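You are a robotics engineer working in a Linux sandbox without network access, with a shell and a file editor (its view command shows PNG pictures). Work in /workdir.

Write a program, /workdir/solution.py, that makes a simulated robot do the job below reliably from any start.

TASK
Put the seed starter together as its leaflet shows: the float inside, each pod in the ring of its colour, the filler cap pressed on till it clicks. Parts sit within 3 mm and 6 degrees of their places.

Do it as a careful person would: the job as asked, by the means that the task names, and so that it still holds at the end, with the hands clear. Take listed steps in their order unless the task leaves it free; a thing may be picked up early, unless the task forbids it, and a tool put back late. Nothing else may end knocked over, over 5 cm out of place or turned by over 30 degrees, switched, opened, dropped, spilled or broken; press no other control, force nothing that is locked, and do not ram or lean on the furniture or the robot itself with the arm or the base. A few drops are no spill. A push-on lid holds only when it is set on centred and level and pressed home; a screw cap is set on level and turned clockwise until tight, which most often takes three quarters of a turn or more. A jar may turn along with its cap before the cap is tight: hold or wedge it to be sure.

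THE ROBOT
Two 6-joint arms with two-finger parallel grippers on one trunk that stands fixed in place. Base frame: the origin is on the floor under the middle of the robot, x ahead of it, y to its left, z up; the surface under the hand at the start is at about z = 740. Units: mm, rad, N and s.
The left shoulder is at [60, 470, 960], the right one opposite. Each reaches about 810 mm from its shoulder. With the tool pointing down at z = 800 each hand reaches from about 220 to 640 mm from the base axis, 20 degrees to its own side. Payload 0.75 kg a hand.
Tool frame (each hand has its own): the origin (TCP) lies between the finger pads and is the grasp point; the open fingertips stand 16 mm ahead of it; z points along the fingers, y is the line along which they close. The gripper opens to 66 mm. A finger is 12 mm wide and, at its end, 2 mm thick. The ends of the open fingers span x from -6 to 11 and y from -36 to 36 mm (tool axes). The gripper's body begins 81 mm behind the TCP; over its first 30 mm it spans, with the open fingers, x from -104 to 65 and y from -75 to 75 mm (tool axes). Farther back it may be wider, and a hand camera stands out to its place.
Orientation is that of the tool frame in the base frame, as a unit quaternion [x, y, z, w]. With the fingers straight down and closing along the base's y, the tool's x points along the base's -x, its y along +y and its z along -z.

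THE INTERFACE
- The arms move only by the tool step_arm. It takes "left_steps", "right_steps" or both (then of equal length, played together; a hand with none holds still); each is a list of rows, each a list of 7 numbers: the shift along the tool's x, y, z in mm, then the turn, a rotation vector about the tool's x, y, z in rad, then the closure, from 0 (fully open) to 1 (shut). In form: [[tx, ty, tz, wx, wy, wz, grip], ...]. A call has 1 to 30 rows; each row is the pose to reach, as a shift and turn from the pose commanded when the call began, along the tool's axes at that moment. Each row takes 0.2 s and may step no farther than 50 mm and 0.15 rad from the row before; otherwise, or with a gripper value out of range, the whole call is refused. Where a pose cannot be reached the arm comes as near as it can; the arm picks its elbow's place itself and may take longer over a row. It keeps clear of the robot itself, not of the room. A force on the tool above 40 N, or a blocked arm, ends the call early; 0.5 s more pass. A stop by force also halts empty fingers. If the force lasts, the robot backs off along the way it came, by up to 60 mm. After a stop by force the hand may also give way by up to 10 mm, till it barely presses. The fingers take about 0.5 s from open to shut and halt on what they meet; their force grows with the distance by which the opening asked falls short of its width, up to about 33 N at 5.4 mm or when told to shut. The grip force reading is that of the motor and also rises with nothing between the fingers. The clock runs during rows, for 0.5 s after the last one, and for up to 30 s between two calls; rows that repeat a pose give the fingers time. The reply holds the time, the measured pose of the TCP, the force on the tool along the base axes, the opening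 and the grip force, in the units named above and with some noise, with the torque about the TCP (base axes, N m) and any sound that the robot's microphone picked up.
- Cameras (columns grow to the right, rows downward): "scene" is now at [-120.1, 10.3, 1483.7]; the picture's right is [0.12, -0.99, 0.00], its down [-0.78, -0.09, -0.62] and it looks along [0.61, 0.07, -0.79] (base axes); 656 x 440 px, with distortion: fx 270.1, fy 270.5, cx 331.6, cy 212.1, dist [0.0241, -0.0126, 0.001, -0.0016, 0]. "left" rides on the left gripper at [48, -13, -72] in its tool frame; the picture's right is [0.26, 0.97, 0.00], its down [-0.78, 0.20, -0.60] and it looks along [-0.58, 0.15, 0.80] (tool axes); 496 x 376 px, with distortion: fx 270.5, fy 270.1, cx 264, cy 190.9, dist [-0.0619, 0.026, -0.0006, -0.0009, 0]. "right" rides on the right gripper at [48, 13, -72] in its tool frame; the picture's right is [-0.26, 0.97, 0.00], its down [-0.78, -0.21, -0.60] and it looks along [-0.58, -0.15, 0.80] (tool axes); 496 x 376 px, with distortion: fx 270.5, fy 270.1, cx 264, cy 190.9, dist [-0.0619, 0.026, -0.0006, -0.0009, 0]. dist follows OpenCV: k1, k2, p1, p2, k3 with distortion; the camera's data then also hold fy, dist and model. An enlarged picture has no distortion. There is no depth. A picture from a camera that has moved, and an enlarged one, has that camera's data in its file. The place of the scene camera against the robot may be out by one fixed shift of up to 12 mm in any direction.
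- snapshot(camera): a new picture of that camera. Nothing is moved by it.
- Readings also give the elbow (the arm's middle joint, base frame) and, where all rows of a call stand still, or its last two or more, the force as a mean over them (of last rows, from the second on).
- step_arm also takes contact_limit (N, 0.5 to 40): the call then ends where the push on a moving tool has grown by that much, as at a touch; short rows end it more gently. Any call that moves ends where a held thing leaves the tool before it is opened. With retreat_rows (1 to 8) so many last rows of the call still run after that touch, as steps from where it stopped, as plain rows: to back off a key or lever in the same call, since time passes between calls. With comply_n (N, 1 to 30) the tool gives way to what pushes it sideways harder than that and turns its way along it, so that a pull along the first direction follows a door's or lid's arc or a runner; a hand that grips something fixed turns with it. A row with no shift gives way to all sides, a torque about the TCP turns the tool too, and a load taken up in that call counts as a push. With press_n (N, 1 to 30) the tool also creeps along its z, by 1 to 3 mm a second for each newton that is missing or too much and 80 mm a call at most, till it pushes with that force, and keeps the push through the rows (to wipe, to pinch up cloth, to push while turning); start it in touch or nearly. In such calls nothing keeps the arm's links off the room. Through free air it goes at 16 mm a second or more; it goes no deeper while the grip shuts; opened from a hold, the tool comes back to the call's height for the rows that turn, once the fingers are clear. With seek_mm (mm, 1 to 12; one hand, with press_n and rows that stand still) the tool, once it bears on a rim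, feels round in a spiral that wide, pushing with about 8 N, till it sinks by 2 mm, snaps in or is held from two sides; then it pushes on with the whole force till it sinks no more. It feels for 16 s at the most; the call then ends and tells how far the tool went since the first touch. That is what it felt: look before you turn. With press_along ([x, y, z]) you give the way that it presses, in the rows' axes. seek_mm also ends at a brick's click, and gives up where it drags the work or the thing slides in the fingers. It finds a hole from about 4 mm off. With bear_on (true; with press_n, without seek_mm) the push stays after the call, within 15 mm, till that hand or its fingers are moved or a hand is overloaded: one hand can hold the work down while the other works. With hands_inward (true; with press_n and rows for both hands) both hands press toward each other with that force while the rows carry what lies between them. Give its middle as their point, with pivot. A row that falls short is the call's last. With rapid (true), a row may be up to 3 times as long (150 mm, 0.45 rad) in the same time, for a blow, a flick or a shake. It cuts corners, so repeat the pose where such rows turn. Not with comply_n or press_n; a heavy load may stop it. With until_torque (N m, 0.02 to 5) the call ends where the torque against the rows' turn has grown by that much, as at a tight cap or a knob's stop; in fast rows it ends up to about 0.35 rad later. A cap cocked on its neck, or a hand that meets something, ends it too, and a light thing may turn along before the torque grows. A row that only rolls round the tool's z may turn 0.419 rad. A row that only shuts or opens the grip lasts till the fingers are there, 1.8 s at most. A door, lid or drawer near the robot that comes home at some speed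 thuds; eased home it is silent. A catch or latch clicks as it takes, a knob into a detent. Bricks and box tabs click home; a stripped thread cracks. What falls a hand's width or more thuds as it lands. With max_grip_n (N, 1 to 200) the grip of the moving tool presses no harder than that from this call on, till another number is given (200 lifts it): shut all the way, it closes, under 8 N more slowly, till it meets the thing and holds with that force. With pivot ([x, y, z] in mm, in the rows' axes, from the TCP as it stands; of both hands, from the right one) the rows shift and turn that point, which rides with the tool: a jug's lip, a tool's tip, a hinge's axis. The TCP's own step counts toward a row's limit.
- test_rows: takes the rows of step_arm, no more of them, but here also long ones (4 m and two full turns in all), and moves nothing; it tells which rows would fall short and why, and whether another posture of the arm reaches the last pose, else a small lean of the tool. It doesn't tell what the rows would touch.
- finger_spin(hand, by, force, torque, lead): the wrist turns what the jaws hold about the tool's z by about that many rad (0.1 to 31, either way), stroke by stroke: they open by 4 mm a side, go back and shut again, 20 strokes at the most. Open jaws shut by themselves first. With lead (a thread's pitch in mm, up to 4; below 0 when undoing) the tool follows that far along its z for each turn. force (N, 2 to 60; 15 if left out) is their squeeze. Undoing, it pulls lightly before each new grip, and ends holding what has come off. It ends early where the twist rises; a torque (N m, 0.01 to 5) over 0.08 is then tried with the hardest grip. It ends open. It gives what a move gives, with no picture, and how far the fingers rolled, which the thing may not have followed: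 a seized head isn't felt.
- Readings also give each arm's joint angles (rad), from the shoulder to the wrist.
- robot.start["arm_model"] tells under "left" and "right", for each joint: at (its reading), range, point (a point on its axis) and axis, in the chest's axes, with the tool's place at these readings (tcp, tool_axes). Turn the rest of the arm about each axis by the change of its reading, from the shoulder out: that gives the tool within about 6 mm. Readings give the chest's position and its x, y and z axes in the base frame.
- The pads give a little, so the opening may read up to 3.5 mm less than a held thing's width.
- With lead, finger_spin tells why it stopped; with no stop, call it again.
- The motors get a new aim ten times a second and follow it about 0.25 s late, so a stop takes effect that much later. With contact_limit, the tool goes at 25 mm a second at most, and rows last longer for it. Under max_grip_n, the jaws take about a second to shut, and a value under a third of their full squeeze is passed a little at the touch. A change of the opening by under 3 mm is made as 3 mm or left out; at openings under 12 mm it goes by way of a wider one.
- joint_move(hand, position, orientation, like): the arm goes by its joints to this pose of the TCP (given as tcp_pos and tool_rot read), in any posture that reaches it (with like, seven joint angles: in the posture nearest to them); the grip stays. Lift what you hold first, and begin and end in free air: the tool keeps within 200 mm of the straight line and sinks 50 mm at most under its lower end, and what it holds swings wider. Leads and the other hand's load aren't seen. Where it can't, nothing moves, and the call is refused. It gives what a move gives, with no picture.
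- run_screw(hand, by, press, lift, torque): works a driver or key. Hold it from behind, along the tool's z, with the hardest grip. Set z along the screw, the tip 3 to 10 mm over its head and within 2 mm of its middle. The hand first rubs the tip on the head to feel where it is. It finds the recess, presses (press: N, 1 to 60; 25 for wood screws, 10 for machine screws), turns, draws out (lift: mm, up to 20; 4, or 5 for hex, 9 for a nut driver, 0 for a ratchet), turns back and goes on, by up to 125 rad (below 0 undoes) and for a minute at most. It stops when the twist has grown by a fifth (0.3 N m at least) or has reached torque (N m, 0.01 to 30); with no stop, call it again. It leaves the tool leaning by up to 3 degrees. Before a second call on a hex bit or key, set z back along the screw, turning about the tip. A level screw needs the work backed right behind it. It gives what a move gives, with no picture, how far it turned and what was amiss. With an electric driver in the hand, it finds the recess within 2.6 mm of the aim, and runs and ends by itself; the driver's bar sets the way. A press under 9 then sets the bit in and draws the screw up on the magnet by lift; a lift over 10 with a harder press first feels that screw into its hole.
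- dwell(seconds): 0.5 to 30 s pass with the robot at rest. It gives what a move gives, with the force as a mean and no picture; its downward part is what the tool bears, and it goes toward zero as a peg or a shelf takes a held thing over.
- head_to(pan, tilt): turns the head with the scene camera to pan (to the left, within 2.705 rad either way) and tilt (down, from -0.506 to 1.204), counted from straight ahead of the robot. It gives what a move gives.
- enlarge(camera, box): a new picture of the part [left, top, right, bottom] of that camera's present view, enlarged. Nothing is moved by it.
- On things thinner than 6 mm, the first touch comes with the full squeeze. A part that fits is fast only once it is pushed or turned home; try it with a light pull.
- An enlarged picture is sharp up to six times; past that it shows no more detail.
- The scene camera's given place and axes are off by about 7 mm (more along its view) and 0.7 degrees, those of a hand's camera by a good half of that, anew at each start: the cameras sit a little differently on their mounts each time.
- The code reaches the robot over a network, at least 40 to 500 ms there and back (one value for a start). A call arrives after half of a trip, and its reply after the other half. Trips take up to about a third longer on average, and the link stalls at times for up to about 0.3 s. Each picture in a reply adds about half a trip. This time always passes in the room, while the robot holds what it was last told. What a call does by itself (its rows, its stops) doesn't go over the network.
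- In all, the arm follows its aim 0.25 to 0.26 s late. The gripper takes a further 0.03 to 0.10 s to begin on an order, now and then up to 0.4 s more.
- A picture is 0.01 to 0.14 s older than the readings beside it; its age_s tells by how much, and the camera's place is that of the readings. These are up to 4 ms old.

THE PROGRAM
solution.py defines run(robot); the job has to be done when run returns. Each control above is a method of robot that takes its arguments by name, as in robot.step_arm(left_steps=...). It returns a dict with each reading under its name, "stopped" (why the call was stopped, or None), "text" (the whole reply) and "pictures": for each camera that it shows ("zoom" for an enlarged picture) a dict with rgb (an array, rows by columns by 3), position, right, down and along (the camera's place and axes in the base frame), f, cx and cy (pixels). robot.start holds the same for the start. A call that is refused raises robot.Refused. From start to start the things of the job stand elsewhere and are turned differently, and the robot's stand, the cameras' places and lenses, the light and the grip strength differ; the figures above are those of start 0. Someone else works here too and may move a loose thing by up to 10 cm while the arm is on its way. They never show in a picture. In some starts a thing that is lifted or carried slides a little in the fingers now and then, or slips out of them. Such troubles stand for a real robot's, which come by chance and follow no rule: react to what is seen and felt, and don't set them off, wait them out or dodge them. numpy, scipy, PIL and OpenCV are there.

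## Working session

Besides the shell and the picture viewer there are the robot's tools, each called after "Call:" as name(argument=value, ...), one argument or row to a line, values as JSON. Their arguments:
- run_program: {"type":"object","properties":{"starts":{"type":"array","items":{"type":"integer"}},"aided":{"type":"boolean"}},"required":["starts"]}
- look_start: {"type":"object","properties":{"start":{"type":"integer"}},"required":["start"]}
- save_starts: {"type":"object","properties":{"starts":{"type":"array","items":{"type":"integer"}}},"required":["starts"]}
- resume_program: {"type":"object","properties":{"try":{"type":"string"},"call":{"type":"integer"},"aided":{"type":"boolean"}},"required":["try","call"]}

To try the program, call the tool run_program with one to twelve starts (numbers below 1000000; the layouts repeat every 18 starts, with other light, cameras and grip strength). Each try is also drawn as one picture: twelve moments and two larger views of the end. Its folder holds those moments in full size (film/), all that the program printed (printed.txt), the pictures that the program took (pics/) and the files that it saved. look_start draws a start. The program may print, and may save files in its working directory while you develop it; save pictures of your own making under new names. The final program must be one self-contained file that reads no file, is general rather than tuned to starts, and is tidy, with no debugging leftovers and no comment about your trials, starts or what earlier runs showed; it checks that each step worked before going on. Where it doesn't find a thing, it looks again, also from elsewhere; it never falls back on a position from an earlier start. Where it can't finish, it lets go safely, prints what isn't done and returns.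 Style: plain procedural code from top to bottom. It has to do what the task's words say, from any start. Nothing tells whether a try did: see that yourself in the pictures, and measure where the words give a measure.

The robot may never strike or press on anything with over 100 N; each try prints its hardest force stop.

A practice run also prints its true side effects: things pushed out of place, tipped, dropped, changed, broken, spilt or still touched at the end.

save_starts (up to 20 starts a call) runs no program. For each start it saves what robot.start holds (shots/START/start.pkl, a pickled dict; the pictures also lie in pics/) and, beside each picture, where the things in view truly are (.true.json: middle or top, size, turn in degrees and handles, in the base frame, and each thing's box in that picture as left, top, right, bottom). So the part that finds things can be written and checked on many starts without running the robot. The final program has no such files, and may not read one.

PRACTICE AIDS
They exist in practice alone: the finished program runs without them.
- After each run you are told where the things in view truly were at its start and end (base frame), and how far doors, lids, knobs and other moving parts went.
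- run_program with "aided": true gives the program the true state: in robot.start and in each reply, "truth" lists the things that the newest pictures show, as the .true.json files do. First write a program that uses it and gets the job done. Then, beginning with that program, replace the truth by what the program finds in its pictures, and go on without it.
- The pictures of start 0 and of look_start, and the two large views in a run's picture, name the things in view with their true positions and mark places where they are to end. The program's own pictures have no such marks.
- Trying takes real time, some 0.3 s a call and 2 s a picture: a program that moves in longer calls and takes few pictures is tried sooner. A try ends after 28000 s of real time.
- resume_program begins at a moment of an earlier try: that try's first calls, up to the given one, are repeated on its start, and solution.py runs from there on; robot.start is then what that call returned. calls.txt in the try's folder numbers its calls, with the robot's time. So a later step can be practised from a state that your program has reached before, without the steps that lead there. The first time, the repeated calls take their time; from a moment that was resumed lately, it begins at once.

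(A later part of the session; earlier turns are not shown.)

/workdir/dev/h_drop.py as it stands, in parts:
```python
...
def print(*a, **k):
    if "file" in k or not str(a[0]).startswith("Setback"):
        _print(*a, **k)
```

```bash
cd /workdir && cat dev/hooks.py; cat dev/brief.sh; cat dev/ends.py
```

```text
# ---- development hooks
import pickle, time, traceback
np.set_printoptions(suppress=True, precision=2, linewidth=220)
DEV = dict(log=[], clock=0.0, t0=time.time(), n=0)


def short(x):
    if isinstance(x, (float, np.floating)):
        return f"{x:.2f}"
    if isinstance(x, np.ndarray):
        return "[" + " ".join(f"{v:.1f}" for v in x.ravel()) + "]"
    if isinstance(x, (list, tuple)):
        return "(" + " ".join(str(short(v)) for v in x) + ")"
    return x


def note(*a):
    print(f"[{len(DEV['log'])} {DEV['clock']:.0f}s]", *[short(x) for x in a], flush=True, file=DEV["file"])


def keep_picture(view, hand=None):
    """Remembers the state beside a picture, so that it can be drawn afterwards."""
    call = max(k for k, (n, a, r) in enumerate(DEV["log"]) if a.get("camera") == (hand or "scene"))
    DEV["views"][call] = dict(T=tool(hand) @ ARM[hand]["mount"] if hand else view["T"], hand=hand,
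                              things=[(t["kind"], t["colour"], t["T"].copy(), t["shape"]) for t in known()],
                              arm={h: dict(ARM[h], held=bool(ARM[h]["held"]), goal=None, backdrop=0) for h in HANDS})


class Logged:
    def __init__(self, robot):
        self.robot, self.start, self.Refused = robot, robot.start, robot.Refused

    def __getattr__(self, name):
        def call(**k):
            r = getattr(self.robot, name)(**k)
            DEV["clock"] = r.get("clock", DEV["clock"])
            DEV["log"].append((name, k, dict(r, pictures={c: {a: b for a, b in p.items() if a != "rgb"} for c, p in r["pictures"].items()})))
            if name not in ("snapshot", "enlarge"):
                ex = [x for x in r["text"].split("\n") if not x.startswith(("clock", "left_", "right_", "chest", "head", "left joints", "right joints", "stops so"))]
                if ex or r["stopped"]:
                    note("!!", name, r["stopped"], ex)
            return r
        return call


_undone = undone


def undone():
    limit = DEV.get("limit", {})
    return [t for t in _undone() if sum(1 for o in THINGS if o["kind"] == t["kind"] and o["on"]) < limit.get(t["kind"], 9)]


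_survey = survey


def survey(robot, *a, **k):
    result = _survey(robot, *a, **k)
    DEV.setdefault("states", {})[DEV.get("base", 0) + len(DEV["log"])] = pickle.dumps(dict(
        things=[dict(t, shape=None) for t in THINGS if 0] or [(t["kind"], t["colour"], t["T"], [o is t["on"] for o in THINGS],
                 {a: b for a, b in t.items() if a not in ("kind", "colour", "T", "on", "shape", "before")} | dict(before=None)) for t in THINGS],
        arm={h: dict(ARM[h], backdrop=0, held=None, goal=None) for h in HANDS},
        scene=dict(SCENE, overview=None, whole=dict(SCENE["whole"], image=SCENE["whole"]["image"].shape, maps={}))))
    note("state", DEV.get("base", 0) + len(DEV["log"]))
    return result


def resume(base, text):
    import base64
    global begin, first_survey
    state = pickle.loads(base64.b64decode(text))
    DEV["base"] = base

    def begin(robot):
        ARM.update(state["arm"])
        SCENE.update(state["scene"])
        SCENE["whole"]["image"] = np.zeros(SCENE["whole"]["image"], np.float32)
        take_in(robot.start)

    def first_survey(robot):
        THINGS[:] = [dict(rest, kind=k, colour=c, T=T, on=None, shape=shape_of(k, c, any(on))) for k, c, T, on, rest in state["things"]]
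        for t, s in zip(THINGS, state["things"]):
            t["on"] = THINGS[s[3].index(True)] if any(s[3]) else None


_shape_of = shape_of


def shape_of(*a, **k):
    shape = _shape_of(*a, **k)
    shape[0]["args"] = a, k
    return shape


def _remember(name):
    plain = globals()[name]

    def wrapped(robot, hand, *things):
        index = lambda t: next((i for i, o in enumerate(THINGS) if o is t), None)
        DEV.setdefault("looks", []).append(pickle.dumps(dict(name=name, call=len(DEV["log"]), hand=hand, args=[index(t) for t in things],
            things=[dict(t, before=None, shape=t["shape"][0]["args"], on=index(t["on"])) for t in THINGS],
            arm={h: dict(ARM[h], backdrop=0, held=index(ARM[h]["held"]), goal=ARM[h].get("goal") and (index(ARM[h]["goal"][0]), ARM[h]["goal"][1])) for h in HANDS},
            scene=dict(SCENE, overview=None, whole=dict(SCENE["whole"], image=SCENE["whole"]["image"].shape, maps={})))))
        return plain(robot, hand, *things)
    globals()[name] = wrapped


_remember("observe"), _remember("look_at")
_run = run


def run(robot):
    DEV.update(log=[], views={}, t0=time.time(), file=open("notes.txt", "w") if not DEV.get("replay") else None)
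    c0 = time.process_time()
    try:
        _run(Logged(robot))
    except Exception:
        print(traceback.format_exc())
    note("real", time.time() - DEV["t0"], "cpu", time.process_time() - c0)
    DEV.get("replay") or pickle.dump((dict(robot.start, pictures={}), DEV["log"]), open("log.pkl", "wb"))
    DEV.get("replay") or pickle.dump(dict(DEV["views"], moves=DEV.get("moves"), states=DEV.get("states"), looks=DEV.get("looks")), open("views.pkl", "wb"))
#!/bin/bash
# brief.sh RUN : one line per part
for d in /workdir/runs/$1*; do echo "== $(basename $d)"; python3 - $d/notes.txt <<'PY'
import sys,re
out=[];cur=None
for l in open(sys.argv[1]):
    m=re.match(r'\[(\d+) (\d+)s\] (.*)',l)
    if not m:continue
    n,t,r=m.groups();w=r.split()
    if w[0]=='=====':cur=[f'{w[1]}@{n}'];out.append(cur)
    elif cur is None:continue
    elif w[0]=='lined':cur.append('l')
    elif w[0]=='wiggled':cur.append('W')
    elif w[0]=='seen':cur.append('s')
    elif w[0]=='press':cur.append('p')
    elif w[0]=='left':cur.append('(%.1f %.1f %.1f)'%tuple(map(float,w[1:4])))
    elif w[0] in('SETBACK','!!','lost','turned'):cur.append(f'\n   [{n}] {r[:200]}\n   ')
    elif w[0]=='real':cur.append(f'\n{t}s {r}')
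print(' | '.join(c[0]+' '+''.join(c[1:]) for c in out))
PY
done
# ends.py RUN : the end views of all starts of a run on one sheet
import sys,glob,cv2,numpy as np
ims=[]
for d in sorted(glob.glob(f'/workdir/runs/{sys.argv[1]}_start*'),key=lambda d:int(d.split('start')[-1])):
    F=sorted(glob.glob(d+'/pics/*zoom*.png'),key=lambda f:int(f.split('/')[-1].split('_')[0]))
    im=cv2.imread(F[-1]);im=cv2.resize(im,(450,int(450*im.shape[0]/im.shape[1])),interpolation=cv2.INTER_AREA)
    cv2.putText(im,d.split('start')[-1],(5,25),0,0.8,(0,255,255),2);ims.append(im)
nc=4;H=max(i.shape[0] for i in ims);M=np.zeros((H*((len(ims)+nc-1)//nc),450*nc,3),np.uint8)
for k,i in enumerate(ims):M[k//nc*H:k//nc*H+i.shape[0],k%nc*450:k%nc*450+450]=i
cv2.imwrite('/workdir/pics/a.png',M)
```

```bash
cd /workdir && dev/brief.sh 035_start89 | tail -14 | cut -c1-400; grep -n "===== post" runs/035_start89/notes.txt; awk '/===== post/{f=1} /===== lamp/{f=0} f' runs/035_start89/notes.txt | grep -v "settle\|locate\|state\|slides\|dome check" | cut -c1-230 | head -110
```

```text
float@20  | float@57  | float@76 ls(1.5 0.8 0.6) | deck@114 ls(0.9 0.1 0.5) | cap@152 lWsp
   [185] !! step_arm None (heard: snap)
   p(0.3 -0.2 0.5) | pod@196 ls(1.2 -0.4 0.6) | pod@227 ls(0.7 -0.7 0.0) | pod@258 ls(0.6 -0.4 0.6) | pod@291 ls(0.1 -0.7 0.1) | pod@322 ls(0.3 -0.8 0.2) | pod@355 ls(0.2 -0.7 1.0) | dome@386 ls(1.5 -0.8 1.4) | dome@423 ls(1.4 -0.9 3.0) | dome@457 ls(2.2 -0.1 1.2) | dome@490 ls(1.9 0.1 1.1) | dome@523 ls(1.6 -0.4 1.6) | dome@556 ls(1.2 -0.5 1.4) | post@590 llllll
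   [643] SETBACK the post cannot be lined up with its seat
    | post@653 llllll
   [689] SETBACK the post cannot be lined up with its seat
    | post@699 llllllsss
   [756] SETBACK the post does not go home
    | post@766 ls(0.2 1.1 0.5) | lamp@798 
   [810] !! step_arm stopped in row 7 (left hand): the held thing left the tool; the commanded pose is now the measured one (heard: thud stopped in row 7 (left hand): the held thing left the tool; the commande
   
   [810] SETBACK the left arm was stopped: stopped in row 7 (left hand): the held thing left the tool; the commanded pose is now the measured one
    | lamp@821 llls(2.5 1.1 2.4)
1233s real 1520.51 cpu 187.42
615:[590 838s] ===== post
702:[653 918s] ===== post
769:[699 979s] ===== post
874:[766 1074s] ===== post
[590 838s] ===== post
[590 838s] plan post [664.0 -418.4 746.4] [423.2 26.4 778.9] 5.05 right 0 40.00
[590 838s] travel right [619.3 -419.0 948.5] height 948.54 spare 0 (190 29)
[592 845s] look_at post [0.5 0.0 0.1 -0.0 -0.1 0.0] [-0.1 -0.0 0.0 0.0 0.1 -0.0] ((0.93 173) (0.00 0))
[594 847s] look_at post [0.4 -0.0 0.0 -0.0 -0.1 0.2] [-0.1 0.1 0.0 0.0 0.1 -0.4] ((0.99 204) (0.00 0))
[596 849s] look_at post [-0.1 0.0 -0.0 0.0 0.0 0.1] [0.1 -0.0 -0.0 -0.0 -0.0 -0.1] ((0.96 191) (0.00 0))
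[597 851s] shut post 21.10 32.70
[599 854s] travel left [388.8 204.0 899.6] height 899.61 spare 0 (263 54)
[600 858s] travel right [418.8 26.3 1011.8] height 963.74 spare 0 (11 34)
[604 862s] by load [0.0 0.0 0.0 0.0 0.0 0.0] (67)
[604 862s] observe [0.4 -0.8 -4.7 -0.3 -0.1 0.2] [0.1 -0.0 -0.0 -0.0 -0.0 -0.0] [-0.0 -0.0 0.1 -0.0 -0.0 -0.0] ((0.94 159) (0.96 58) (0.79 63) (0.00 0) (0.82 1417) (0.68 364))
[609 868s] by load [0.4 -0.7 -6.4 -1.2 -0.5 0.1] (47 56)
[609 868s] observe [-0.5 0.6 0.1 0.0 0.2 -0.1] [0.4 0.0 -0.1 0.8 -0.1 0.0] [-0.0 0.0 -0.0 -0.0 0.0 0.0] ((0.48 83) (0.93 53) (0.88 75) (0.00 0) (0.81 1410) (0.68 340))
[609 868s] lined [0.7 -0.1 7.5 0.3 -0.0 0.3]
[618 877s] by load [0.0 0.0 0.0 0.0 0.0 0.0] (54 50)
[618 877s] observe [-1.1 -0.1 -2.2 -0.1 0.3 0.1] [-0.8 0.1 -0.0 0.0 0.3 -0.0] [-0.1 -0.0 0.1 -0.0 -0.0 -0.0] ((0.94 158) (0.93 51) (0.76 66) (0.00 0) (0.81 1419) (0.69 356))
[618 877s] lined [0.5 0.4 7.1 1.6 -0.8 -0.2]
[623 883s] by load [0.0 0.0 0.0 0.0 0.0 0.0] (46 30 38 35 12 15 29 14 16 5 -6 42)
[623 883s] observe [1.3 0.9 -2.5 0.4 -0.3 -0.1] [0.3 -0.0 -0.0 -0.0 -0.1 -0.1] [-0.1 -0.0 0.1 -0.0 -0.0 -0.0] ((0.96 162) (0.80 42) (0.72 62) (0.00 0) (0.82 1422) (0.68 355))
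[623 883s] lined [-2.4 -1.3 2.2 -0.7 0.6 0.4]
[628 888s] by load [-0.4 -0.4 -9.2 -0.1 0.1 -0.3] (50 53)
[628 888s] observe [-0.3 -0.3 -0.5 -0.1 0.0 0.1] [0.2 0.4 0.6 0.1 0.0 0.0] [-0.0 0.0 -0.0 -0.0 0.0 0.0] ((0.54 102) (0.91 53) (0.81 70) (0.00 0) (0.81 1411) (0.68 347))
[628 888s] lined [0.6 0.3 7.4 -0.1 0.1 -0.8]
[637 897s] by load [0.0 0.0 0.0 0.0 0.0 0.0] (39 38 31 31 14 26 29 -1 7 10 1 29 24 28 4 -17 6 11 -30 -22 -6 7 -32 -7 -17 1 -6 8)
[637 897s] observe [-0.2 0.4 -4.4 0.2 -0.1 0.2] [0.1 0.0 -0.0 -0.0 -0.1 -0.0] [-0.1 -0.0 0.1 -0.0 -0.0 -0.0] ((0.96 161) (0.86 48) (0.74 66) (0.00 0) (0.81 1413) (0.68 350))
[637 897s] lined [1.8 -1.6 5.9 -0.1 -0.3 -0.1]
[643 904s] by load [-0.2 -0.2 -10.2 0.4 0.2 -0.8] (28 12 30 23 -4 0 21 -7 -10 2 4 1 18 22 -7 -9 -7 4 -20 -10 -10 0 -12 -11 -25 6 -11 29)
[643 904s] observe [-0.2 -0.2 -0.6 0.1 0.1 -0.0] [-0.3 0.1 1.4 -0.4 0.0 -0.0] [-0.0 0.0 0.0 -0.0 -0.0 0.0] ((0.59 106) (0.73 44) (0.74 65) (0.00 0) (0.82 1424) (0.67 343))
[643 904s] lined [0.7 0.6 7.3 0.1 -0.4 0.6]
[643 904s] SETBACK the post cannot be lined up with its seat
[644 909s] travel left [473.9 477.2 1046.6] height 901.39 spare 0 (55 264)
[645 914s] travel right [480.4 -462.6 1005.9] height 1005.86 spare 0 (52 131)
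[653 918s] ===== post
[653 918s] travel left [388.7 204.0 899.9] height 899.87 spare 0 (263 53)
[654 926s] travel right [418.9 25.4 1010.6] height 1007.84 spare 0 (133 34)
[658 931s] by load [0.0 0.0 0.0 0.0 0.0 0.0] (62)
[658 931s] observe [-0.7 -0.2 -2.9 -0.2 0.2 -0.0] [-0.3 0.0 -0.0 -0.0 0.1 -0.0] [-0.1 -0.1 0.1 -0.0 -0.0 -0.0] ((0.93 164) (0.94 57) (0.82 67) (0.00 0) (0.81 1424) (0.68 380))
[662 936s] by load [0.0 0.0 0.0 0.0 0.0 0.0] (57)
[662 936s] observe [-0.3 -0.6 -5.6 -0.5 0.1 0.4] [-0.1 -0.0 -0.0 -0.0 0.0 -0.0] [-0.1 0.0 -0.0 -0.0 0.0 0.0] ((0.94 166) (0.95 54) (0.91 78) (0.00 0) (0.81 1416) (0.69 370))
[662 936s] lined [0.3 0.4 7.6 0.4 -0.2 -0.1]
[668 942s] by load [0.0 0.0 0.0 0.0 0.0 0.0] (52 42 47)
[668 942s] observe [-1.5 0.2 -6.3 0.3 0.4 -0.3] [-0.8 0.1 -0.0 0.0 0.2 -0.1] [-0.2 -0.1 0.1 0.0 -0.0 -0.0] ((0.93 164) (0.90 54) (0.63 55) (0.00 0) (0.80 1407) (0.67 377))
[668 942s] lined [2.3 -1.0 5.3 -0.4 -0.6 0.2]
[672 945s] by load [0.0 0.0 0.0 0.0 0.0 0.0] (39 30 23 25 10 2 22 15 1 1 12 14 22 35 -13 -21 9 12 -7 -35 -17 1 -15 -7 -9 19 -28 13)
[672 945s] observe [-1.6 -0.1 -3.9 -0.2 0.6 0.1] [-1.3 0.1 -0.0 0.0 0.4 -0.0] [-0.1 -0.0 0.1 -0.0 -0.0 -0.0] ((0.94 166) (0.76 44) (0.54 47) (0.00 0) (0.80 1411) (0.67 374))
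[672 945s] lined [1.8 -0.5 5.8 0.1 -1.0 -0.2]
[680 955s] by load [3.5 0.5 7.8 -0.7 -1.3 -0.1] (13 36 36 36 13 -4 24 6 4 16 -1 10 27 21 -1 -7 5 8 -19 37 0 5 -22 -14 -19 11 -12 8)
[680 955s] observe [1.0 1.2 -0.2 0.1 -0.1 -0.0] [-0.1 -1.0 -0.6 0.4 -0.5 0.0] [-0.1 -0.0 0.0 -0.0 -0.0 -0.0] ((0.72 103) (0.78 34) (0.79 63) (0.00 0) (0.81 1435) (0.69 379))
[680 955s] lined [-5.6 0.0 -8.0 0.1 2.3 -0.3]
[684 960s] by load [-1.0 -2.0 -6.3 -0.2 -0.4 -0.2] (49 52)
[684 960s] observe [-0.9 -1.9 -0.3 -0.3 0.0 0.0] [1.1 1.9 -0.0 0.2 0.2 -0.0] [0.0 0.1 -0.1 0.0 0.0 0.0] ((0.64 122) (0.93 57) (0.83 71) (0.00 0) (0.80 1380) (0.67 342))
[684 960s] lined [0.9 0.3 7.4 0.5 -0.3 0.1]
[689 966s] by load [0.6 1.6 -8.6 -0.6 0.5 1.0] (40 41 30 40)
[689 966s] observe [0.1 0.0 -0.8 -0.0 0.0 0.1] [0.5 0.1 0.2 0.1 -0.4 0.0] [-0.1 -0.0 0.0 -0.0 0.0 -0.0] ((0.15 26) (0.85 48) (0.80 64) (0.00 0) (0.82 1416) (0.69 369))
[689 966s] lined [-0.8 0.2 9.3 0.6 0.3 -0.8]
[689 966s] SETBACK the post cannot be lined up with its seat
[690 970s] travel left [474.0 477.6 1047.2] height 901.25 spare 0 (54 264)
[691 975s] travel right [480.7 -458.9 1019.4] height 1019.38 spare 0 (46 142)
[699 979s] ===== post
[699 979s] travel left [388.6 203.9 900.1] height 900.11 spare 0 (264 53)
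[700 987s] travel right [419.2 26.7 1013.3] height 1013.28 spare 0 (143 34)
[704 992s] by load [0.0 0.0 0.0 0.0 0.0 0.0] (66)
[704 992s] observe [-0.2 -0.2 -4.2 -0.0 -0.1 0.3] [0.1 -0.0 -0.0 -0.0 -0.0 0.0] [-0.0 -0.0 0.0 0.0 -0.0 -0.0] ((0.92 163) (0.96 62) (0.81 65) (0.00 0) (0.82 1428) (0.70 383))
[711 1001s] assembly [0.1 -0.1 -0.1 0.0 0.0 -0.0] 0.80 0.80 1.00 False
[713 1001s] by load [-0.1 -0.2 -7.2 -0.9 -0.2 -0.0] (47 58)
[713 1001s] observe [-0.6 0.9 -0.1 0.1 0.2 -0.0] [0.6 -0.4 -0.0 0.6 -0.2 0.0] [-0.0 0.0 -0.1 -0.0 0.0 0.0] ((0.55 94) (0.93 57) (0.88 77) (0.00 0) (0.80 1391) (0.70 368))
[713 1001s] lined [0.8 0.0 7.3 0.1 -0.2 0.3]
[718 1007s] by load [0.0 0.0 0.0 0.0 0.0 0.0] (48 47 39 42)
[718 1007s] observe [-0.1 -0.7 -4.1 -0.1 0.1 0.2] [-0.2 0.0 -0.0 0.0 0.0 0.0] [-0.1 -0.1 0.2 0.0 -0.0 -0.0] ((0.91 160) (0.76 45) (0.85 76) (0.00 0) (0.81 1411) (0.67 369))
[718 1007s] lined [0.5 -0.1 4.7 0.9 -0.2 -0.3]
[727 1016s] by load [-0.2 0.4 -8.3 0.4 -0.0 -0.0] (51 54)
[727 1016s] observe [-0.2 0.1 -1.0 0.2 0.0 0.0] [0.0 -0.2 1.1 -0.3 0.0 -0.0] [-0.1 0.0 -0.0 -0.0 0.0 0.0] ((0.59 111) (0.93 56) (0.80 69) (0.00 0) (0.81 1415) (0.70 371))
[727 1016s] lined [0.9 0.5 7.2 -0.7 -0.1 1.1]
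[731 1020s] by load [0.8 -1.3 -5.6 -0.7 0.0 0.4] (34 38 36 26 2 -5 24 7 25 17 9 3 18 20 -1 -4 19 14 -32 -21 -6 3 2 -7 0 4 -9 -3)
[731 1020s] observe [0.6 -1.2 -0.9 -0.4 -0.0 0.0] [-0.5 1.4 0.9 0.7 -0.1 -0.0] [-0.1 -0.0 0.0 -0.0 -0.0 -0.0] ((0.61 119) (0.84 47) (0.77 58) (0.00 0) (0.81 1401) (0.69 368))
[731 1020s] lined [-0.3 0.2 8.8 -0.3 -0.0 -0.2]
[735 1025s] by load [-0.9 1.2 -5.7 -0.2 0.1 0.6] (37 37 29 24 1 28 18 2 12 2 -10 15 18 24 -1 -10 2 8 -26 -15 2 2 2 2 -13 -15 -7 1)
[735 1025s] observe [-0.5 1.7 0.2 0.1 0.1 0.0] [0.7 -1.7 -0.6 -0.0 -0.1 0.1] [-0.0 0.0 -0.1 -0.0 0.0 0.0] ((0.53 101) (0.76 44) (0.74 66) (0.00 0) (0.80 1391) (0.69 363))
[735 1025s] lined [0.4 0.4 7.8 0.7 -0.3 -0.6]
[738 1030s] assembly [0.1 0.0 -0.1 0.0 0.0 -0.0] 0.80 0.80 1.00 False
[740 1030s] by load [0.0 0.0 0.0 0.0 0.0 0.0] (28 27 27 17 -25 -9 16 -10 -8 -1 -4 4 14 14 4 -10 -1 4 5 -12 -5 0 -6 0 -22 -7 -22 -5)
[740 1030s] observe [-0.8 -1.4 -4.3 0.1 0.2 -0.1] [-0.4 0.0 -0.0 0.0 0.1 -0.0] [-0.1 -0.0 0.1 0.0 -0.0 -0.0] ((0.95 163) (0.68 39) (0.61 53) (0.00 0) (0.81 1405) (0.68 373))
[740 1030s] lined [1.9 0.6 5.8 0.3 -0.7 -0.0]
[741 1036s] enter (1.81 25.71 0.64) [3.3 7.6 0.8]
[744 1036s] by load [0.0 0.0 0.0 0.0 0.0 0.0] (27 16 14 27 8 8 9 -5 17 6 -3 6 15 13 7 6 -12 -5 -3 -20 10 5 5 7 -10 -15 -2 -19)
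[744 1036s] observe [1.3 1.0 -0.0 0.3 -0.3 0.0] [0.5 -0.0 0.0 -0.0 -0.2 -0.0] [-0.0 0.0 -0.0 -0.0 0.0 0.0] ((0.93 159) (0.58 16) (0.69 48) (0.00 0) (0.81 1423) (0.69 369))
[744 1036s] entered (1.10 25.78 0.14)
[745 1041s] down (5.75 -2.64 1.20) [1.2 1.9 1.2]
[746 1041s] assembly [0.0 -0.0 -0.1 0.0 0.0 -0.0] 0.80 0.80 1.00 False
[748 1041s] by load [0.0 0.0 0.0 0.0 0.0 0.0] (27 13 8 17 15 -2 10 -9 14 18 2 0 14 8 16 22 -27 -14 -8 -4 16 12 17 12 -12 -7 -6 -6)
[748 1041s] observe [-0.5 1.7 -1.4 0.3 -0.1 -0.0] [-0.0 0.0 -0.0 0.0 -0.0 -0.0] [0.0 -0.0 -0.0 -0.0 0.0 -0.0] ((0.92 159) (0.53 2) (0.66 58) (0.00 0) (0.79 1342) (0.71 371))
[748 1041s] seen 6.87 -4.08 1.29
[749 1050s] down (10.83 -7.40 2.54) [-3.0 -8.6 0.9]
[750 1050s] assembly [0.0 0.0 -0.1 0.0 0.0 0.0] 0.79 0.80 1.01 False
[752 1050s] by load [0.0 0.0 0.0 0.0 0.0 0.0] (22 17 3 14 20 11 8 -7 1 6 -1 11 9 12 9 12 -17 -7 3 -5 11 15 10 9 2 -1 -14 0)
[752 1050s] observe [-0.6 -2.7 -1.7 -0.3 -0.1 0.0] [0.2 -0.1 -0.0 -0.0 -0.1 -0.1] [0.0 0.0 0.0 -0.0 -0.0 0.0] ((0.97 173) (0.60 3) (0.66 57) (0.00 0) (0.80 1346) (0.71 374))
[752 1050s] seen 11.88 -9.12 2.50
[753 1059s] down (12.81 -9.14 2.49) [-4.8 -10.5 1.2]
[754 1059s] assembly [0.1 0.0 -0.1 0.0 0.0 0.0] 0.79 0.79 1.00 False
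[756 1059s] by load [0.0 0.0 0.0 0.0 0.0 0.0] (22 18 1 20 18 18 12 -5 3 17 -6 14 16 13 7 14 -12 -11 -8 -19 9 15 8 11 -17 -7 11 -12)
[756 1059s] observe [-0.0 0.1 -0.8 0.0 -0.1 -0.1] [0.1 -0.0 -0.0 -0.0 -0.0 -0.0] [0.0 0.0 0.0 -0.0 -0.0 0.0] ((0.98 170) (0.00 0) (0.59 50) (0.00 0) (0.79 1314) (0.71 379))
[756 1059s] seen 13.23 -9.88 2.61
[756 1059s] SETBACK the post does not go home
[757 1065s] travel left [474.3 478.0 1047.2] height 900.39 spare 0 (54 264)
[758 1069s] travel right [478.4 -461.5 1001.2] height 1001.21 spare 0 (25 124)
[766 1074s] ===== post
[766 1074s] travel left [388.5 204.0 900.1] height 900.13 spare 0 (264 53)
[767 1082s] travel right [418.5 26.4 1013.4] height 1002.42 spare 0 (124 34)
[771 1087s] by load [0.0 0.0 0.0 0.0 0.0 0.0] (70)
[771 1087s] observe [0.3 -0.1 2.5 -0.2 -0.1 0.2] [0.1 -0.0 0.0 -0.0 -0.0 0.0] [0.0 0.0 -0.1 0.0 0.0 0.0] ((0.94 161) (0.97 56) (0.89 68) (0.00 0) (0.81 1406) (0.69 371))
```

```bash
cd /workdir && sed -n 625,680p runs/035_start89/notes.txt | cut -c1-190; cat dev/show.py | head -30
```

```text
[596 849s]   settle [0.2 0.4 0.6 0.3 -0.2 -0.0]
[597 851s] shut post 21.10 32.70
[599 854s] travel left [388.8 204.0 899.6] height 899.61 spare 0 (263 54)
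[600 858s] travel right [418.8 26.3 1011.8] height 963.74 spare 0 (11 34)
[603 862s] locate 8 [2.2 0.6] [0.2 -0.4 0.3 -0.3 0.1 0.2] 1.00 32
[604 862s] locate 1 [2.5 0.7] [-0.8 1.9 1.2 0.0 -0.0 0.0] 0.77 510
[604 862s]   slides (109)
[604 862s] by load [0.0 0.0 0.0 0.0 0.0 0.0] (67)
[604 862s] observe [0.4 -0.8 -4.7 -0.3 -0.1 0.2] [0.1 -0.0 -0.0 -0.0 -0.0 -0.0] [-0.0 -0.0 0.1 -0.0 -0.0 -0.0] ((0.94 159) (0.96 58) (0.79 63) (0.00 0) (0.82 1417) (0.68 364))
[605 867s]   settle [1.7 -0.7 1.1 -0.0 -0.3 0.1]
[606 868s]   settle [0.8 -0.1 1.1 -0.0 -0.3 0.2]
[608 868s] locate 8 [1.8 0.6] [0.6 -0.7 1.4 -0.2 -0.2 0.0] 1.00 33
[609 868s] locate 1 [0.8 0.3] [-0.2 0.2 -0.1 -0.1 0.0 0.1] 0.76 499
[609 868s]   slides (106)
[609 868s] by load [0.4 -0.7 -6.4 -1.2 -0.5 0.1] (47 56)
[609 868s] observe [-0.5 0.6 0.1 0.0 0.2 -0.1] [0.4 0.0 -0.1 0.8 -0.1 0.0] [-0.0 0.0 -0.0 -0.0 0.0 0.0] ((0.48 83) (0.93 53) (0.88 75) (0.00 0) (0.81 1410) (0.68 340))
[609 868s] lined [0.7 -0.1 7.5 0.3 -0.0 0.3]
[610 872s]   settle [2.2 -0.5 4.8 0.2 -0.7 0.0]
[611 873s]   settle [0.5 -1.2 -1.4 -0.2 -0.3 0.1]
[612 874s]   settle [-2.6 0.3 -3.2 0.2 0.3 -0.2]
[613 875s]   settle [2.1 -1.5 3.3 0.4 -0.7 -0.9]
[614 876s]   settle [2.4 1.5 6.3 1.1 -0.9 -0.7]
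[615 877s]   settle [-1.5 0.5 4.9 0.7 -0.2 -0.1]
[617 877s] locate 8 [1.0 0.4] [0.7 -0.2 1.0 0.1 -0.3 -0.0] 1.00 32
[618 877s] locate 1 [0.8 0.3] [-0.2 0.3 0.1 -0.2 -0.1 0.0] 0.78 508
[618 877s]   slides (32 87 65 79 54 46 58 58 49 55 44 46 53 85 56)
[618 877s] by load [0.0 0.0 0.0 0.0 0.0 0.0] (54 50)
[618 877s] observe [-1.1 -0.1 -2.2 -0.1 0.3 0.1] [-0.8 0.1 -0.0 0.0 0.3 -0.0] [-0.1 -0.0 0.1 -0.0 -0.0 -0.0] ((0.94 158) (0.93 51) (0.76 66) (0.00 0) (0.81 1419) (0.69 356))
[618 877s] lined [0.5 0.4 7.1 1.6 -0.8 -0.2]
[619 882s]   settle [2.3 0.9 6.0 0.6 -0.7 -0.1]
[620 883s]   settle [-0.0 -0.4 -0.3 -0.2 0.0 0.2]
[622 883s] locate 8 [1.4 0.5] [0.7 -0.7 1.6 -0.4 -0.5 0.1] 1.00 32
[623 883s] locate 6 [0.8 0.3] [-0.1 0.3 0.2 -0.1 -0.2 -0.0] 0.75 496
[623 883s]   slides (111)
[623 883s] by load [0.0 0.0 0.0 0.0 0.0 0.0] (46 30 38 35 12 15 29 14 16 5 -6 42)
[623 883s] observe [1.3 0.9 -2.5 0.4 -0.3 -0.1] [0.3 -0.0 -0.0 -0.0 -0.1 -0.1] [-0.1 -0.0 0.1 -0.0 -0.0 -0.0] ((0.96 162) (0.80 42) (0.72 62) (0.00 0) (0.82 1422) (0.68 355))
[623 883s] lined [-2.4 -1.3 2.2 -0.7 0.6 0.4]
[623 883s]   settle [-2.4 -1.3 2.2 -0.7 0.6 0.4]
[624 887s]   settle [1.6 0.2 3.7 0.1 -0.1 -0.9]
[625 888s]   settle [-0.1 0.0 -1.7 -0.1 0.3 -1.1]
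[627 888s] locate 3 [1.2 0.4] [0.9 -0.9 1.9 -0.4 -0.6 -0.2] 1.00 31
[628 888s] locate 1 [0.8 0.3] [-0.0 0.3 -0.1 -0.1 0.1 0.1] 0.77 504
[628 888s]   slides (109)
[628 888s] by load [-0.4 -0.4 -9.2 -0.1 0.1 -0.3] (50 53)
[628 888s] observe [-0.3 -0.3 -0.5 -0.1 0.0 0.1] [0.2 0.4 0.6 0.1 0.0 0.0] [-0.0 0.0 -0.0 -0.0 0.0 0.0] ((0.54 102) (0.91 53) (0.81 70) (0.00 0) (0.81 1411) (0.68 347))
[628 888s] lined [0.6 0.3 7.4 -0.1 0.1 -0.8]
[629 892s]   settle [0.7 -1.7 1.3 -0.2 -0.2 -0.0]
[630 893s]   settle [1.2 0.0 2.0 0.4 -0.3 -0.3]
[631 894s]   settle [1.1 -1.0 1.8 0.0 -0.3 0.1]
[632 895s]   settle [1.0 -1.1 0.7 0.1 -0.3 0.2]
[633 896s]   settle [-1.9 0.7 -0.5 0.5 0.2 -0.1]
[634 897s]   settle [1.4 -1.5 0.8 0.0 -0.3 -0.0]
[636 897s] locate 8 [1.2 0.4] [1.1 -1.3 2.4 -1.5 -1.0 0.6] 1.00 31
[637 897s] locate 1 [0.8 0.3] [-0.2 0.2 -0.1 -0.1 -0.1 0.1] 0.75 495
[637 897s]   slides (110)
[637 897s] by load [0.0 0.0 0.0 0.0 0.0 0.0] (39 38 31 31 14 26 29 -1 7 10 1 29 24 28 4 -17 6 11 -30 -22 -6 7 -32 -7 -17 1 -6 8)
# show.py run call [call...]  (call = one less than the number in the notes)
exec(open('/workdir/dev/lib.py').read())
run=sys.argv[1];ims=[];raw='raw' in sys.argv
for c in [a for a in sys.argv[2:] if a!='raw']:
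    v,items=kept(run,int(c));im=draw(v,[] if raw else items,scale=2)
    im=cv2.resize(im,(800,int(800*im.shape[0]/im.shape[1])),interpolation=cv2.INTER_AREA)
    cv2.putText(im,c,(5,25),0,0.8,(0,255,255),2);ims.append(im)
sheet(ims,2 if len(ims)<5 else 3,width=1800)
```

```bash
cd /workdir && cat dev/lib.py | head -70; python3 - <<'E'
import pickle,numpy as np
s,log=pickle.load(open('runs/035_start89/log.pkl','rb'))
for i in list(range(599,645))+list(range(699,757))+list(range(766,798)):
    n,k,r=log[i]
    if n=='snapshot' and k['camera']=='right': print(i+1,r.get('right_tcp_pos') or [l for l in log[:i] if 'right_tcp_pos' in l[2]][-1][2]['right_tcp_pos'])
E
```

```text
import glob,sys,pickle,json
sys.path.insert(0,'/workdir/dev')
from util import pics,rect
for _f in sorted(glob.glob('/workdir/src/*.py')):
    exec(compile(open(_f).read(),_f,'exec'))
def note(*a):print(*[round(x,2) if isinstance(x,float) else x for x in a])
def keep_picture(*a):pass
DEV={}
np.set_printoptions(suppress=True,precision=2,linewidth=200)
def draw(view,items,others=(),scale=2,terms=True):
    im=cv2.resize(np.clip(view['image'][...,::-1],0,255).astype(np.uint8),None,fx=scale,fy=scale,interpolation=cv2.INTER_CUBIC)
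    if view['cover'] is not None:
        c,_=cv2.findContours(cv2.resize(view['cover'],None,fx=scale,fy=scale,interpolation=cv2.INTER_NEAREST),cv2.RETR_LIST,cv2.CHAIN_APPROX_SIMPLE)
        cv2.drawContours(im,c,-1,(255,0,255),1)
    for k,(shape,T) in enumerate(items):
        e=edges_in_view(view,[(shape,pose())],T,list(others)+[x for j,x in enumerate(items) if j!=k])
        if len(e[0])<2:continue
        px,n=edge_pixels(view,T,e);o,s=match_edges(view,px,n,e[3],1)
        for p,a,b in zip(px,o,s):
            cv2.circle(im,tuple(np.round((p+0.5)*scale*16-8).astype(int)),14,(0,255,0) if abs(a)<1.2 and b>0.2 else (0,0,255),-1,cv2.LINE_AA,4)
    return im
def sheet(ims,nc,out='/workdir/pics/a.png',width=1600):
    H=max(i.shape[0] for i in ims);W=max(i.shape[1] for i in ims);nr=(len(ims)+nc-1)//nc
    M=np.zeros((H*nr,W*nc,3),np.uint8)
    for k,i in enumerate(ims):M[k//nc*H:k//nc*H+i.shape[0],k%nc*W:k%nc*W+i.shape[1]]=i
    if M.shape[1]>width:M=cv2.resize(M,None,fx=width/M.shape[1],fy=width/M.shape[1],interpolation=cv2.INTER_AREA)
    cv2.imwrite(out,M)
from scipy.spatial import cKDTree
def dims(maker,par,free,obs,spreads=(6,4,3,2,1.5,1,1),psig=3.0):
    """obs: list of dict(views,T,sigma,others)"""
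    par=dict(par);par0=dict(par)
    for spread in spreads:
        n=len(free);H=np.zeros((n+6*len(obs),)*2);g=np.zeros(len(H));S=maker(**par)
        SP=[maker(**{**par,k:par[k]+0.02}) for k in free];tot=0;ok=0
        for j,o in enumerate(obs):
            o.setdefault('prior',o['T'].copy())
            for v in o['views']:
                e=edges_in_view(v,[(S,pose())],o['T'],o.get('others',()))
                if len(e[0])<5:continue
                off,w,J=edge_terms(v,o['T'],e,spread);w=np.minimum(w/0.4,1)**2;px,nr=edge_pixels(v,o['T'],e)
                A=np.zeros((len(off),len(H)));A[:,n+6*j:n+6*j+6]=J
                for i,s in enumerate(SP):
                    e2=edges_in_view(v,[(s,pose())],o['T'],o.get('others',()))
                    d,k=cKDTree(e2[0]).query(e[0])
                    A[:,i]=np.sum((project(v,apply(o['T'],e2[0][k]))-px)*nr,1)/0.02*(d<0.15)
                w=w/(1+(off/(0.9*spread))**2)**2*0.3
                H+=A.T@(A*w[:,None]);g+=A.T@(w*off);tot+=len(off);ok+=(np.abs(off)<1.2).sum()
            b=1/(np.array(o['sigma'])*np.r_[1,1,1,[np.pi/180]*3])**2
            s=slice(n+6*j,n+6*j+6);H[s,s]+=np.diag(b);g[s]+=b*difference(o['prior'],o['T'])
        H[:n,:n]+=np.eye(n)/psig**2;g[:n]+=np.array([par0[k]-par[k] for k in free])/psig**2
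        x=np.linalg.solve(H,g)
        for i,k in enumerate(free):par[k]+=x[i]
        for j,o in enumerate(obs):o['T']=nudged(o['T'],x[n+6*j:n+6*j+6])
    sd=np.sqrt(np.diag(np.linalg.inv(H)))
    print(f'{ok}/{tot}',' '.join(f'{k}={par[k]:.2f}({sd[i]:.2f})' for i,k in enumerate(free)))
    return par
def crop(view,shape,T,im,scale=2,m=25):
    e=edges_in_view(view,[(shape,pose())],T);px=project(view,apply(T,e[0]))*scale
    a=np.maximum(px.min(0)-m,0).astype(int);b=(px.max(0)+m).astype(int)
    c=im[a[1]:b[1],a[0]:b[0]];f=min(530/c.shape[1],440/c.shape[0])
    return cv2.resize(c,None,fx=f,fy=f,interpolation=cv2.INTER_AREA if f<1 else cv2.INTER_CUBIC)
import inspect
def defaults(f):return {k:v.default for k,v in inspect.signature(f).parameters.items()}
DEG=np.array([1,1,1,57.3,57.3,57.3])
def load_log(run):
    st,L=pickle.load(open(f'/workdir/runs/{run}/log.pkl','rb'))
    F=[f for f in sorted(glob.glob(f'/workdir/runs/{run}/pics/*.png'),key=lambda f:int(f.split('/')[-1].split('_')[0]))]
    n=sum(len(x[2]['pictures']) for x in L);F=F[len(F)-n:]
    for x in L:
        for p in x[2]['pictures'].values():p['file']=F.pop(0)
603 [405.6, 25.8, 1011.3]
608 [407.6, 23.5, 981.6]
617 [410.3, 23.9, 984.2]
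622 [408.5, 19.8, 991.6]
627 [407.1, 19.9, 995.6]
636 [407.7, 22.0, 1002.2]
642 [409.0, 20.9, 1010.2]
703 [407.4, 25.6, 1013.1]
712 [408.5, 23.0, 983.8]
717 [408.9, 23.5, 990.8]
726 [408.5, 19.2, 996.4]
730 [408.9, 21.1, 1001.6]
734 [409.0, 21.7, 1009.6]
739 [408.9, 20.3, 1015.4]
743 [409.3, 19.8, 1004.8]
747 [405.5, 19.6, 976.4]
751 [405.1, 19.2, 973.1]
755 [403.9, 20.5, 973.1]
770 [407.0, 22.3, 1014.0]
774 [407.5, 23.6, 976.7]
778 [407.7, 22.8, 961.9]
782 [407.6, 23.1, 937.8]
788 [369.7, 19.8, 971.7]
```

```bash
cd /workdir && python3 dev/show.py 035_start89 606 608 640 642
```

```text
(no output)
```

View /workdir/pics/a.png

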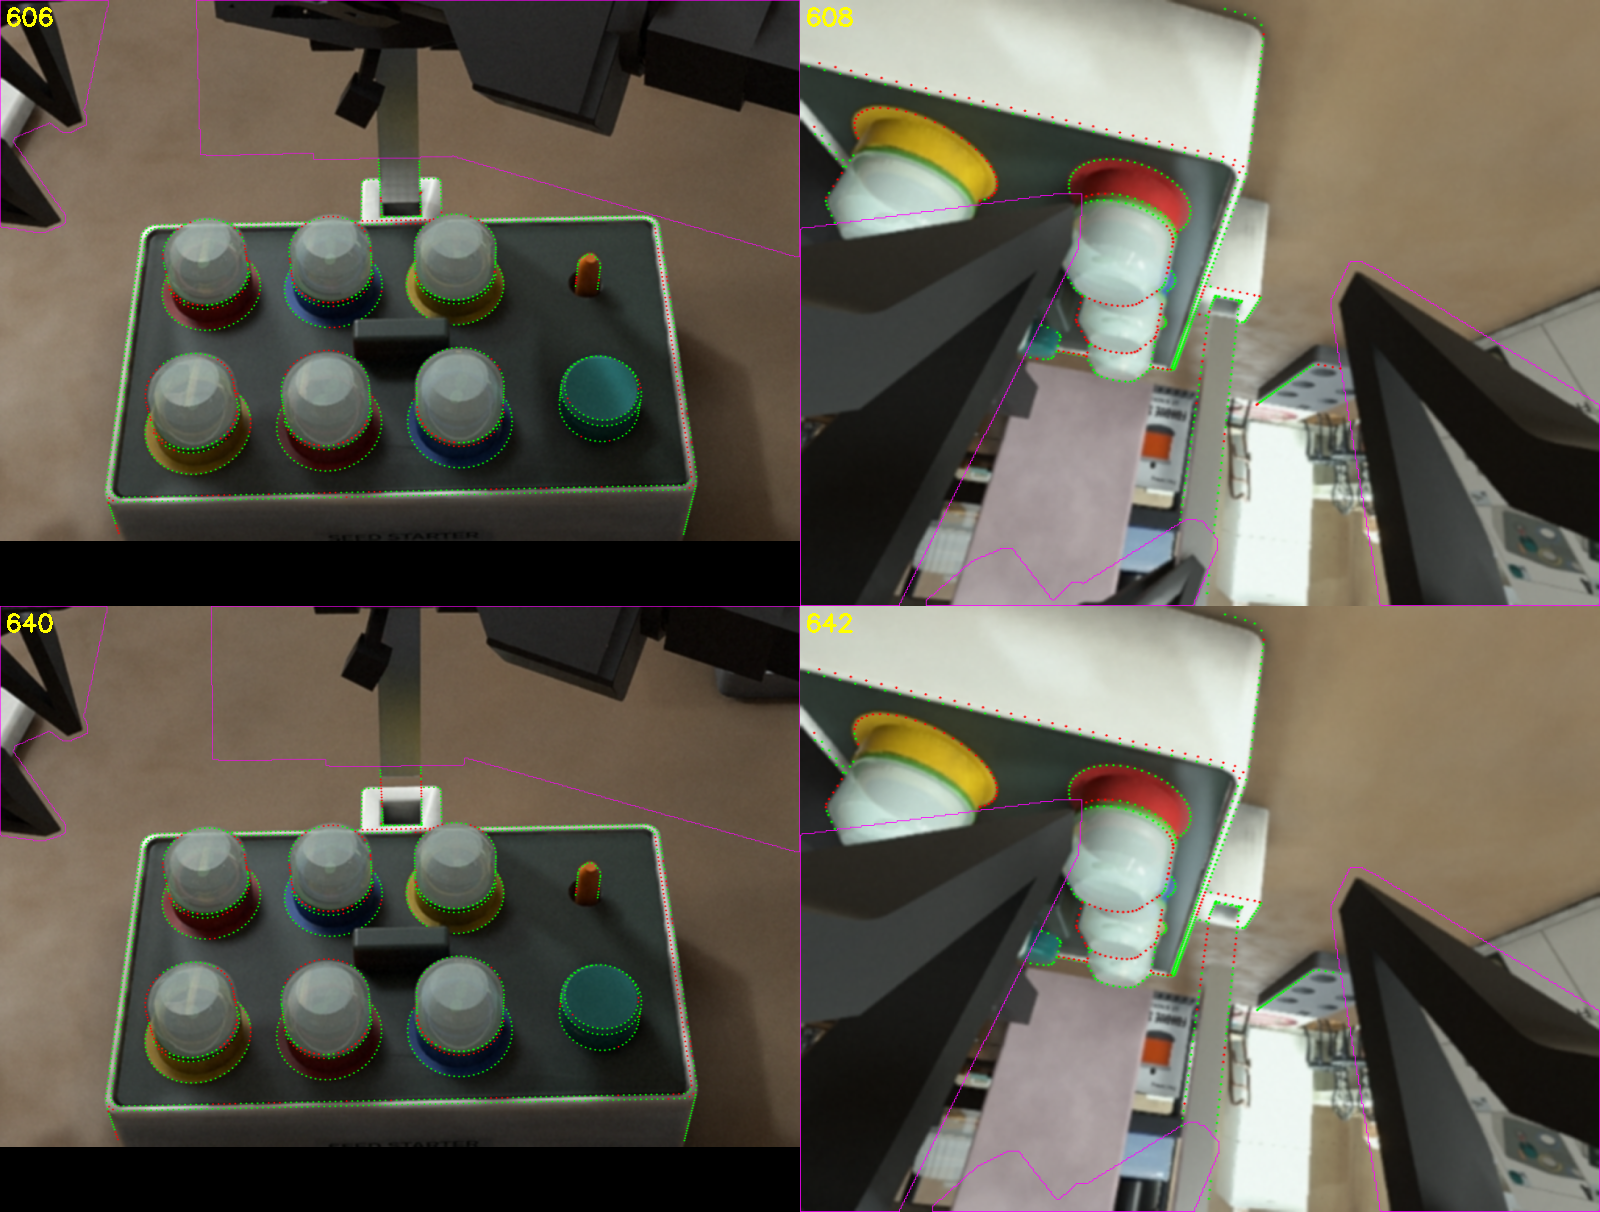

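```bash
cd /workdir && sed -n 70,140p dev/lib.py; cat /tmp/t22.py; python3 - <<'E'
import glob,re
for d in sorted(glob.glob('/workdir/runs/03[45]_start*')):
    out=[];on=False
    for l in open(d+'/notes.txt'):
        if '===== post' in l:on=True;out.append('|')
        elif '=====' in l:on=False
        if not on:continue
        m=re.search(r'by load \[(\S+) (\S+) (\S+)',l)
        if m: bl=float(m.group(3));continue
        m=re.search(r'\] observe \[(\S+) (\S+) (\S+)[^\]]*\] \[(\S+) (\S+) (\S+)',l)
        if m: out.append('%.1f'%(float(m.group(3))+(bl if 'bl' in dir() else 0))+('/%.0f'%float(m.group(6)) if abs(float(m.group(6)))>1 else ''));bl=0
        for w in('lined','entered','seen','left'):
            if '] '+w in l: out.append(w[:2].upper())
    print(d[-11:],' '.join(out))
E
```

```text
        for p in x[2]['pictures'].values():p['file']=F.pop(0)
    return st,L
def with_rgb(r):
    return dict(r,pictures={c:dict(p,rgb=cv2.imread(p['file'])[...,::-1].copy()) for c,p in r['pictures'].items()})
class Done(BaseException):pass
class Replay:
    class Refused(Exception):pass
    def __init__(s,run,stop=None):s.start,s.L=load_log(run);s.i=0;s.stop=stop
    def __getattr__(s,name):
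        def call(**k):
            if s.i>=len(s.L) or s.i==s.stop:raise Done()
            n,a,r=s.L[s.i]
            if n!=name or a.get('camera')!=k.get('camera'):print('replay diverged at',s.i,n,name);raise Done()
            s.i+=1;return with_rgb(r)
        return call

def kept(run,call):
    """The view of a call, with the state that the program had then."""
    st,L=load_log(run);V=pickle.load(open(f'/workdir/runs/{run}/views.pkl','rb'))
    v=make_view(list(with_rgb(L[call][2])['pictures'].values())[0])
    if call not in V:return v,[]
    k=V[call];v['T']=k['T'];ARM.update({h:{**dict(errors=np.zeros(18),base=pose(),tip=pose(),how=dict(width=a.get('width'))),**a} for h,a in k['arm'].items()});cover_arms(v,k['hand'])
    return v,[(t[3] if len(t)>3 else shape_of(t[0],t[1]),t[2]) for t in k['things']]
def looks(run):
    return [pickle.loads(x) for x in pickle.load(open(f'/workdir/runs/{run}/views.pkl','rb'))['looks']]
_LOGS={}
def restore(run,s):
    """Sets the program's state to what it was before a look; gives a robot that replays from there."""
    import copy;s=copy.deepcopy(s)
    THINGS[:]=[dict({**dict(handled=False,fallen=False,last=MIDDLE,searches=0,misses=0,before=None,disproved=[]),**t},shape=shape_of(*t['shape'][0],**t['shape'][1])) for t in s['things']]
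    for t in THINGS:t['on']=None if t['on'] is None else THINGS[t['on']]
    for h,a in s['arm'].items():ARM[h]=dict({'seen':a.get('seen at'),**a},held=None if a['held'] is None else THINGS[a['held']],goal=a['goal'] and (THINGS[a['goal'][0]],a['goal'][1]))
    SCENE.update(s['scene']);SCENE['whole']['image']=np.zeros(SCENE['whole']['image'],np.float32)
    if run not in _LOGS:_LOGS[run]=Replay(run)
    r=_LOGS[run];r.i=s['call'];DEV['log']=r.L
    return r,s['hand'],[THINGS[i] for i in s['args']]
exec(open('/workdir/dev/lib.py').read())
import time,os,io
variant=sys.argv[1];LAST={}
def note(*a):
    if a[0]=='observe':LAST['s']=a[-1]
_so=shape_of
def shape_of(kind,colour=None,seated=False):
    s=_so(kind,colour,seated)
    if kind=='lamp':
        if 'any' in variant:s[0]['rim']='any'
        if 'line' in variant:s[0]['lines']={3:('light',-1)}
        if 'split' in variant:
            s[0]['rim']=None
            s+=[solid([(5.5,10),(5.5,19.2),(3.7,21),(0,21)],core=(19.7,114.5),rim='light',hides=False),
                solid([(0,0),(3.7,0),(5.5,1.8),(5.5,10)],core=(19.7,114.5),rim='any',hides=False)]
    return s
rng=np.random.default_rng(0);good=[];t0=time.time()
for run in sys.argv[2:]:
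    S=[s for s in looks(run) if s['name']=='observe' and s['things'][s['args'][0]]['kind']=='lamp']
    if not S:continue
    s=S[0];res=[]
    for k in range(6):
        r,hand,args=restore(run,s);seen=ARM[hand]['seen']
        off=np.r_[unit(rng.normal(size=3))*12,unit(rng.normal(size=3))*0.03]*(k>0)
        correct(hand,nudged(tool(hand),off));ARM[hand]['seen']=seen
        try:observe(r,hand,*args)
        except Setback as e:pass
        res.append((apply(args[0]['T'],(104,0,0)),LAST['s'][1][0],LAST['s'][2][0]))
    ref=max(res,key=lambda x:x[1]+x[2])[0]
    good+=[norm(x[0]-ref)<3 for x in res]
    print(run,ref,' '.join('%.1f(%.2f %.2f)'%(norm(x[0]-ref),*x[1:]) for x in res))
print(variant,np.mean(good),time.time()-t0)
034_start75 | 1.7 1.1 LI 1.1 LI 2.3 LI 0.0 EN -1.9 SE -0.4 LE
034_start76 | 2.7 1.9 LI 0.0 EN -0.8 SE 0.1 LE
034_start77 | 1.8 2.4 LI 0.2 EN 0.7 LI 0.0 EN 0.0 SE 0.5 LE
034_start78 | 2.0 1.6 LI 0.8 LI -1.9 EN 0.2 SE 0.0 LE
034_start79 | -3.1 -1.6 LI 0.0 EN -5.7 SE -0.3 LE
034_start80 | -4.4 5.8 LI 0.7 LI 0.0 EN -1.1 SE -0.4 LE
034_start81 | 2.7 0.2 LI -0.1 EN 0.7 SE 0.5 LE
034_start82 | 2.0 1.0 LI 0.0 EN 0.3 SE -0.1 LE
034_start83 | 1.0 0.7 LI 0.0 EN -2.1 SE -0.3 LE
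034_start84 | -5.3 3.0 LI 1.2 LI 0.0 EN -0.6 SE 0.2 LE
034_start85 | 2.1 1.1 LI 0.9 LI 0.0 EN -0.9 SE -0.4 LE
034_start86 | 1.7 0.3 LI 0.4 LI 0.2 LI 0.0 EN -1.5 SE -0.3 LE
035_start87 | 1.4 1.5 LI 0.0 EN -2.2 SE -0.1 LE
035_start88 | 1.0 1.0 LI 0.0 EN -1.6 SE -0.4 LE
035_start89 | -4.7 -6.3 LI -2.2 LI -2.5 LI -9.7 LI -4.4 LI -10.8/1 LI | -2.9 -5.6 LI -6.3 LI -3.9 LI 7.6 LI -6.6 LI -9.4 LI | -4.2 -7.3 LI -4.1 LI -9.3/1 LI -6.5 LI -5.5 LI -4.3 LI 0.0 EN -1.4 SE -1.7 SE -0.8 SE | 2.5 -0.4 LI 0.0 EN -1.1 SE 0.7/1 LE
035_start90 | 2.1 0.1 LI 0.0 EN -1.6 SE 0.3 LE
035_start91 | 1.6 0.4 LI 0.1 LI 0.0 EN -2.6 SE -0.4 LE
035_start92 | 1.8 0.3 LI -0.2 LI 0.0 EN -2.6 SE -0.4 LE
035_start93 | 1.4 1.9 LI 0.0 EN -1.1 SE -0.1 LE
035_start94 | 2.2 0.9 LI -1.2 EN -0.1 SE 0.6 LE
035_start95 | 2.1 1.7 LI 0.0 EN -1.6 SE -0.2 LE
035_start96 | 1.2 0.6 LI 0.0 EN -2.6 SE -0.2 LE
035_start97 | 2.8 1.2 LI 0.0 EN -0.3 SE 0.2 LE
035_start98 | 1.1 1.8 LI 0.1 LI 0.0 EN -1.9 SE -0.1 LE
```

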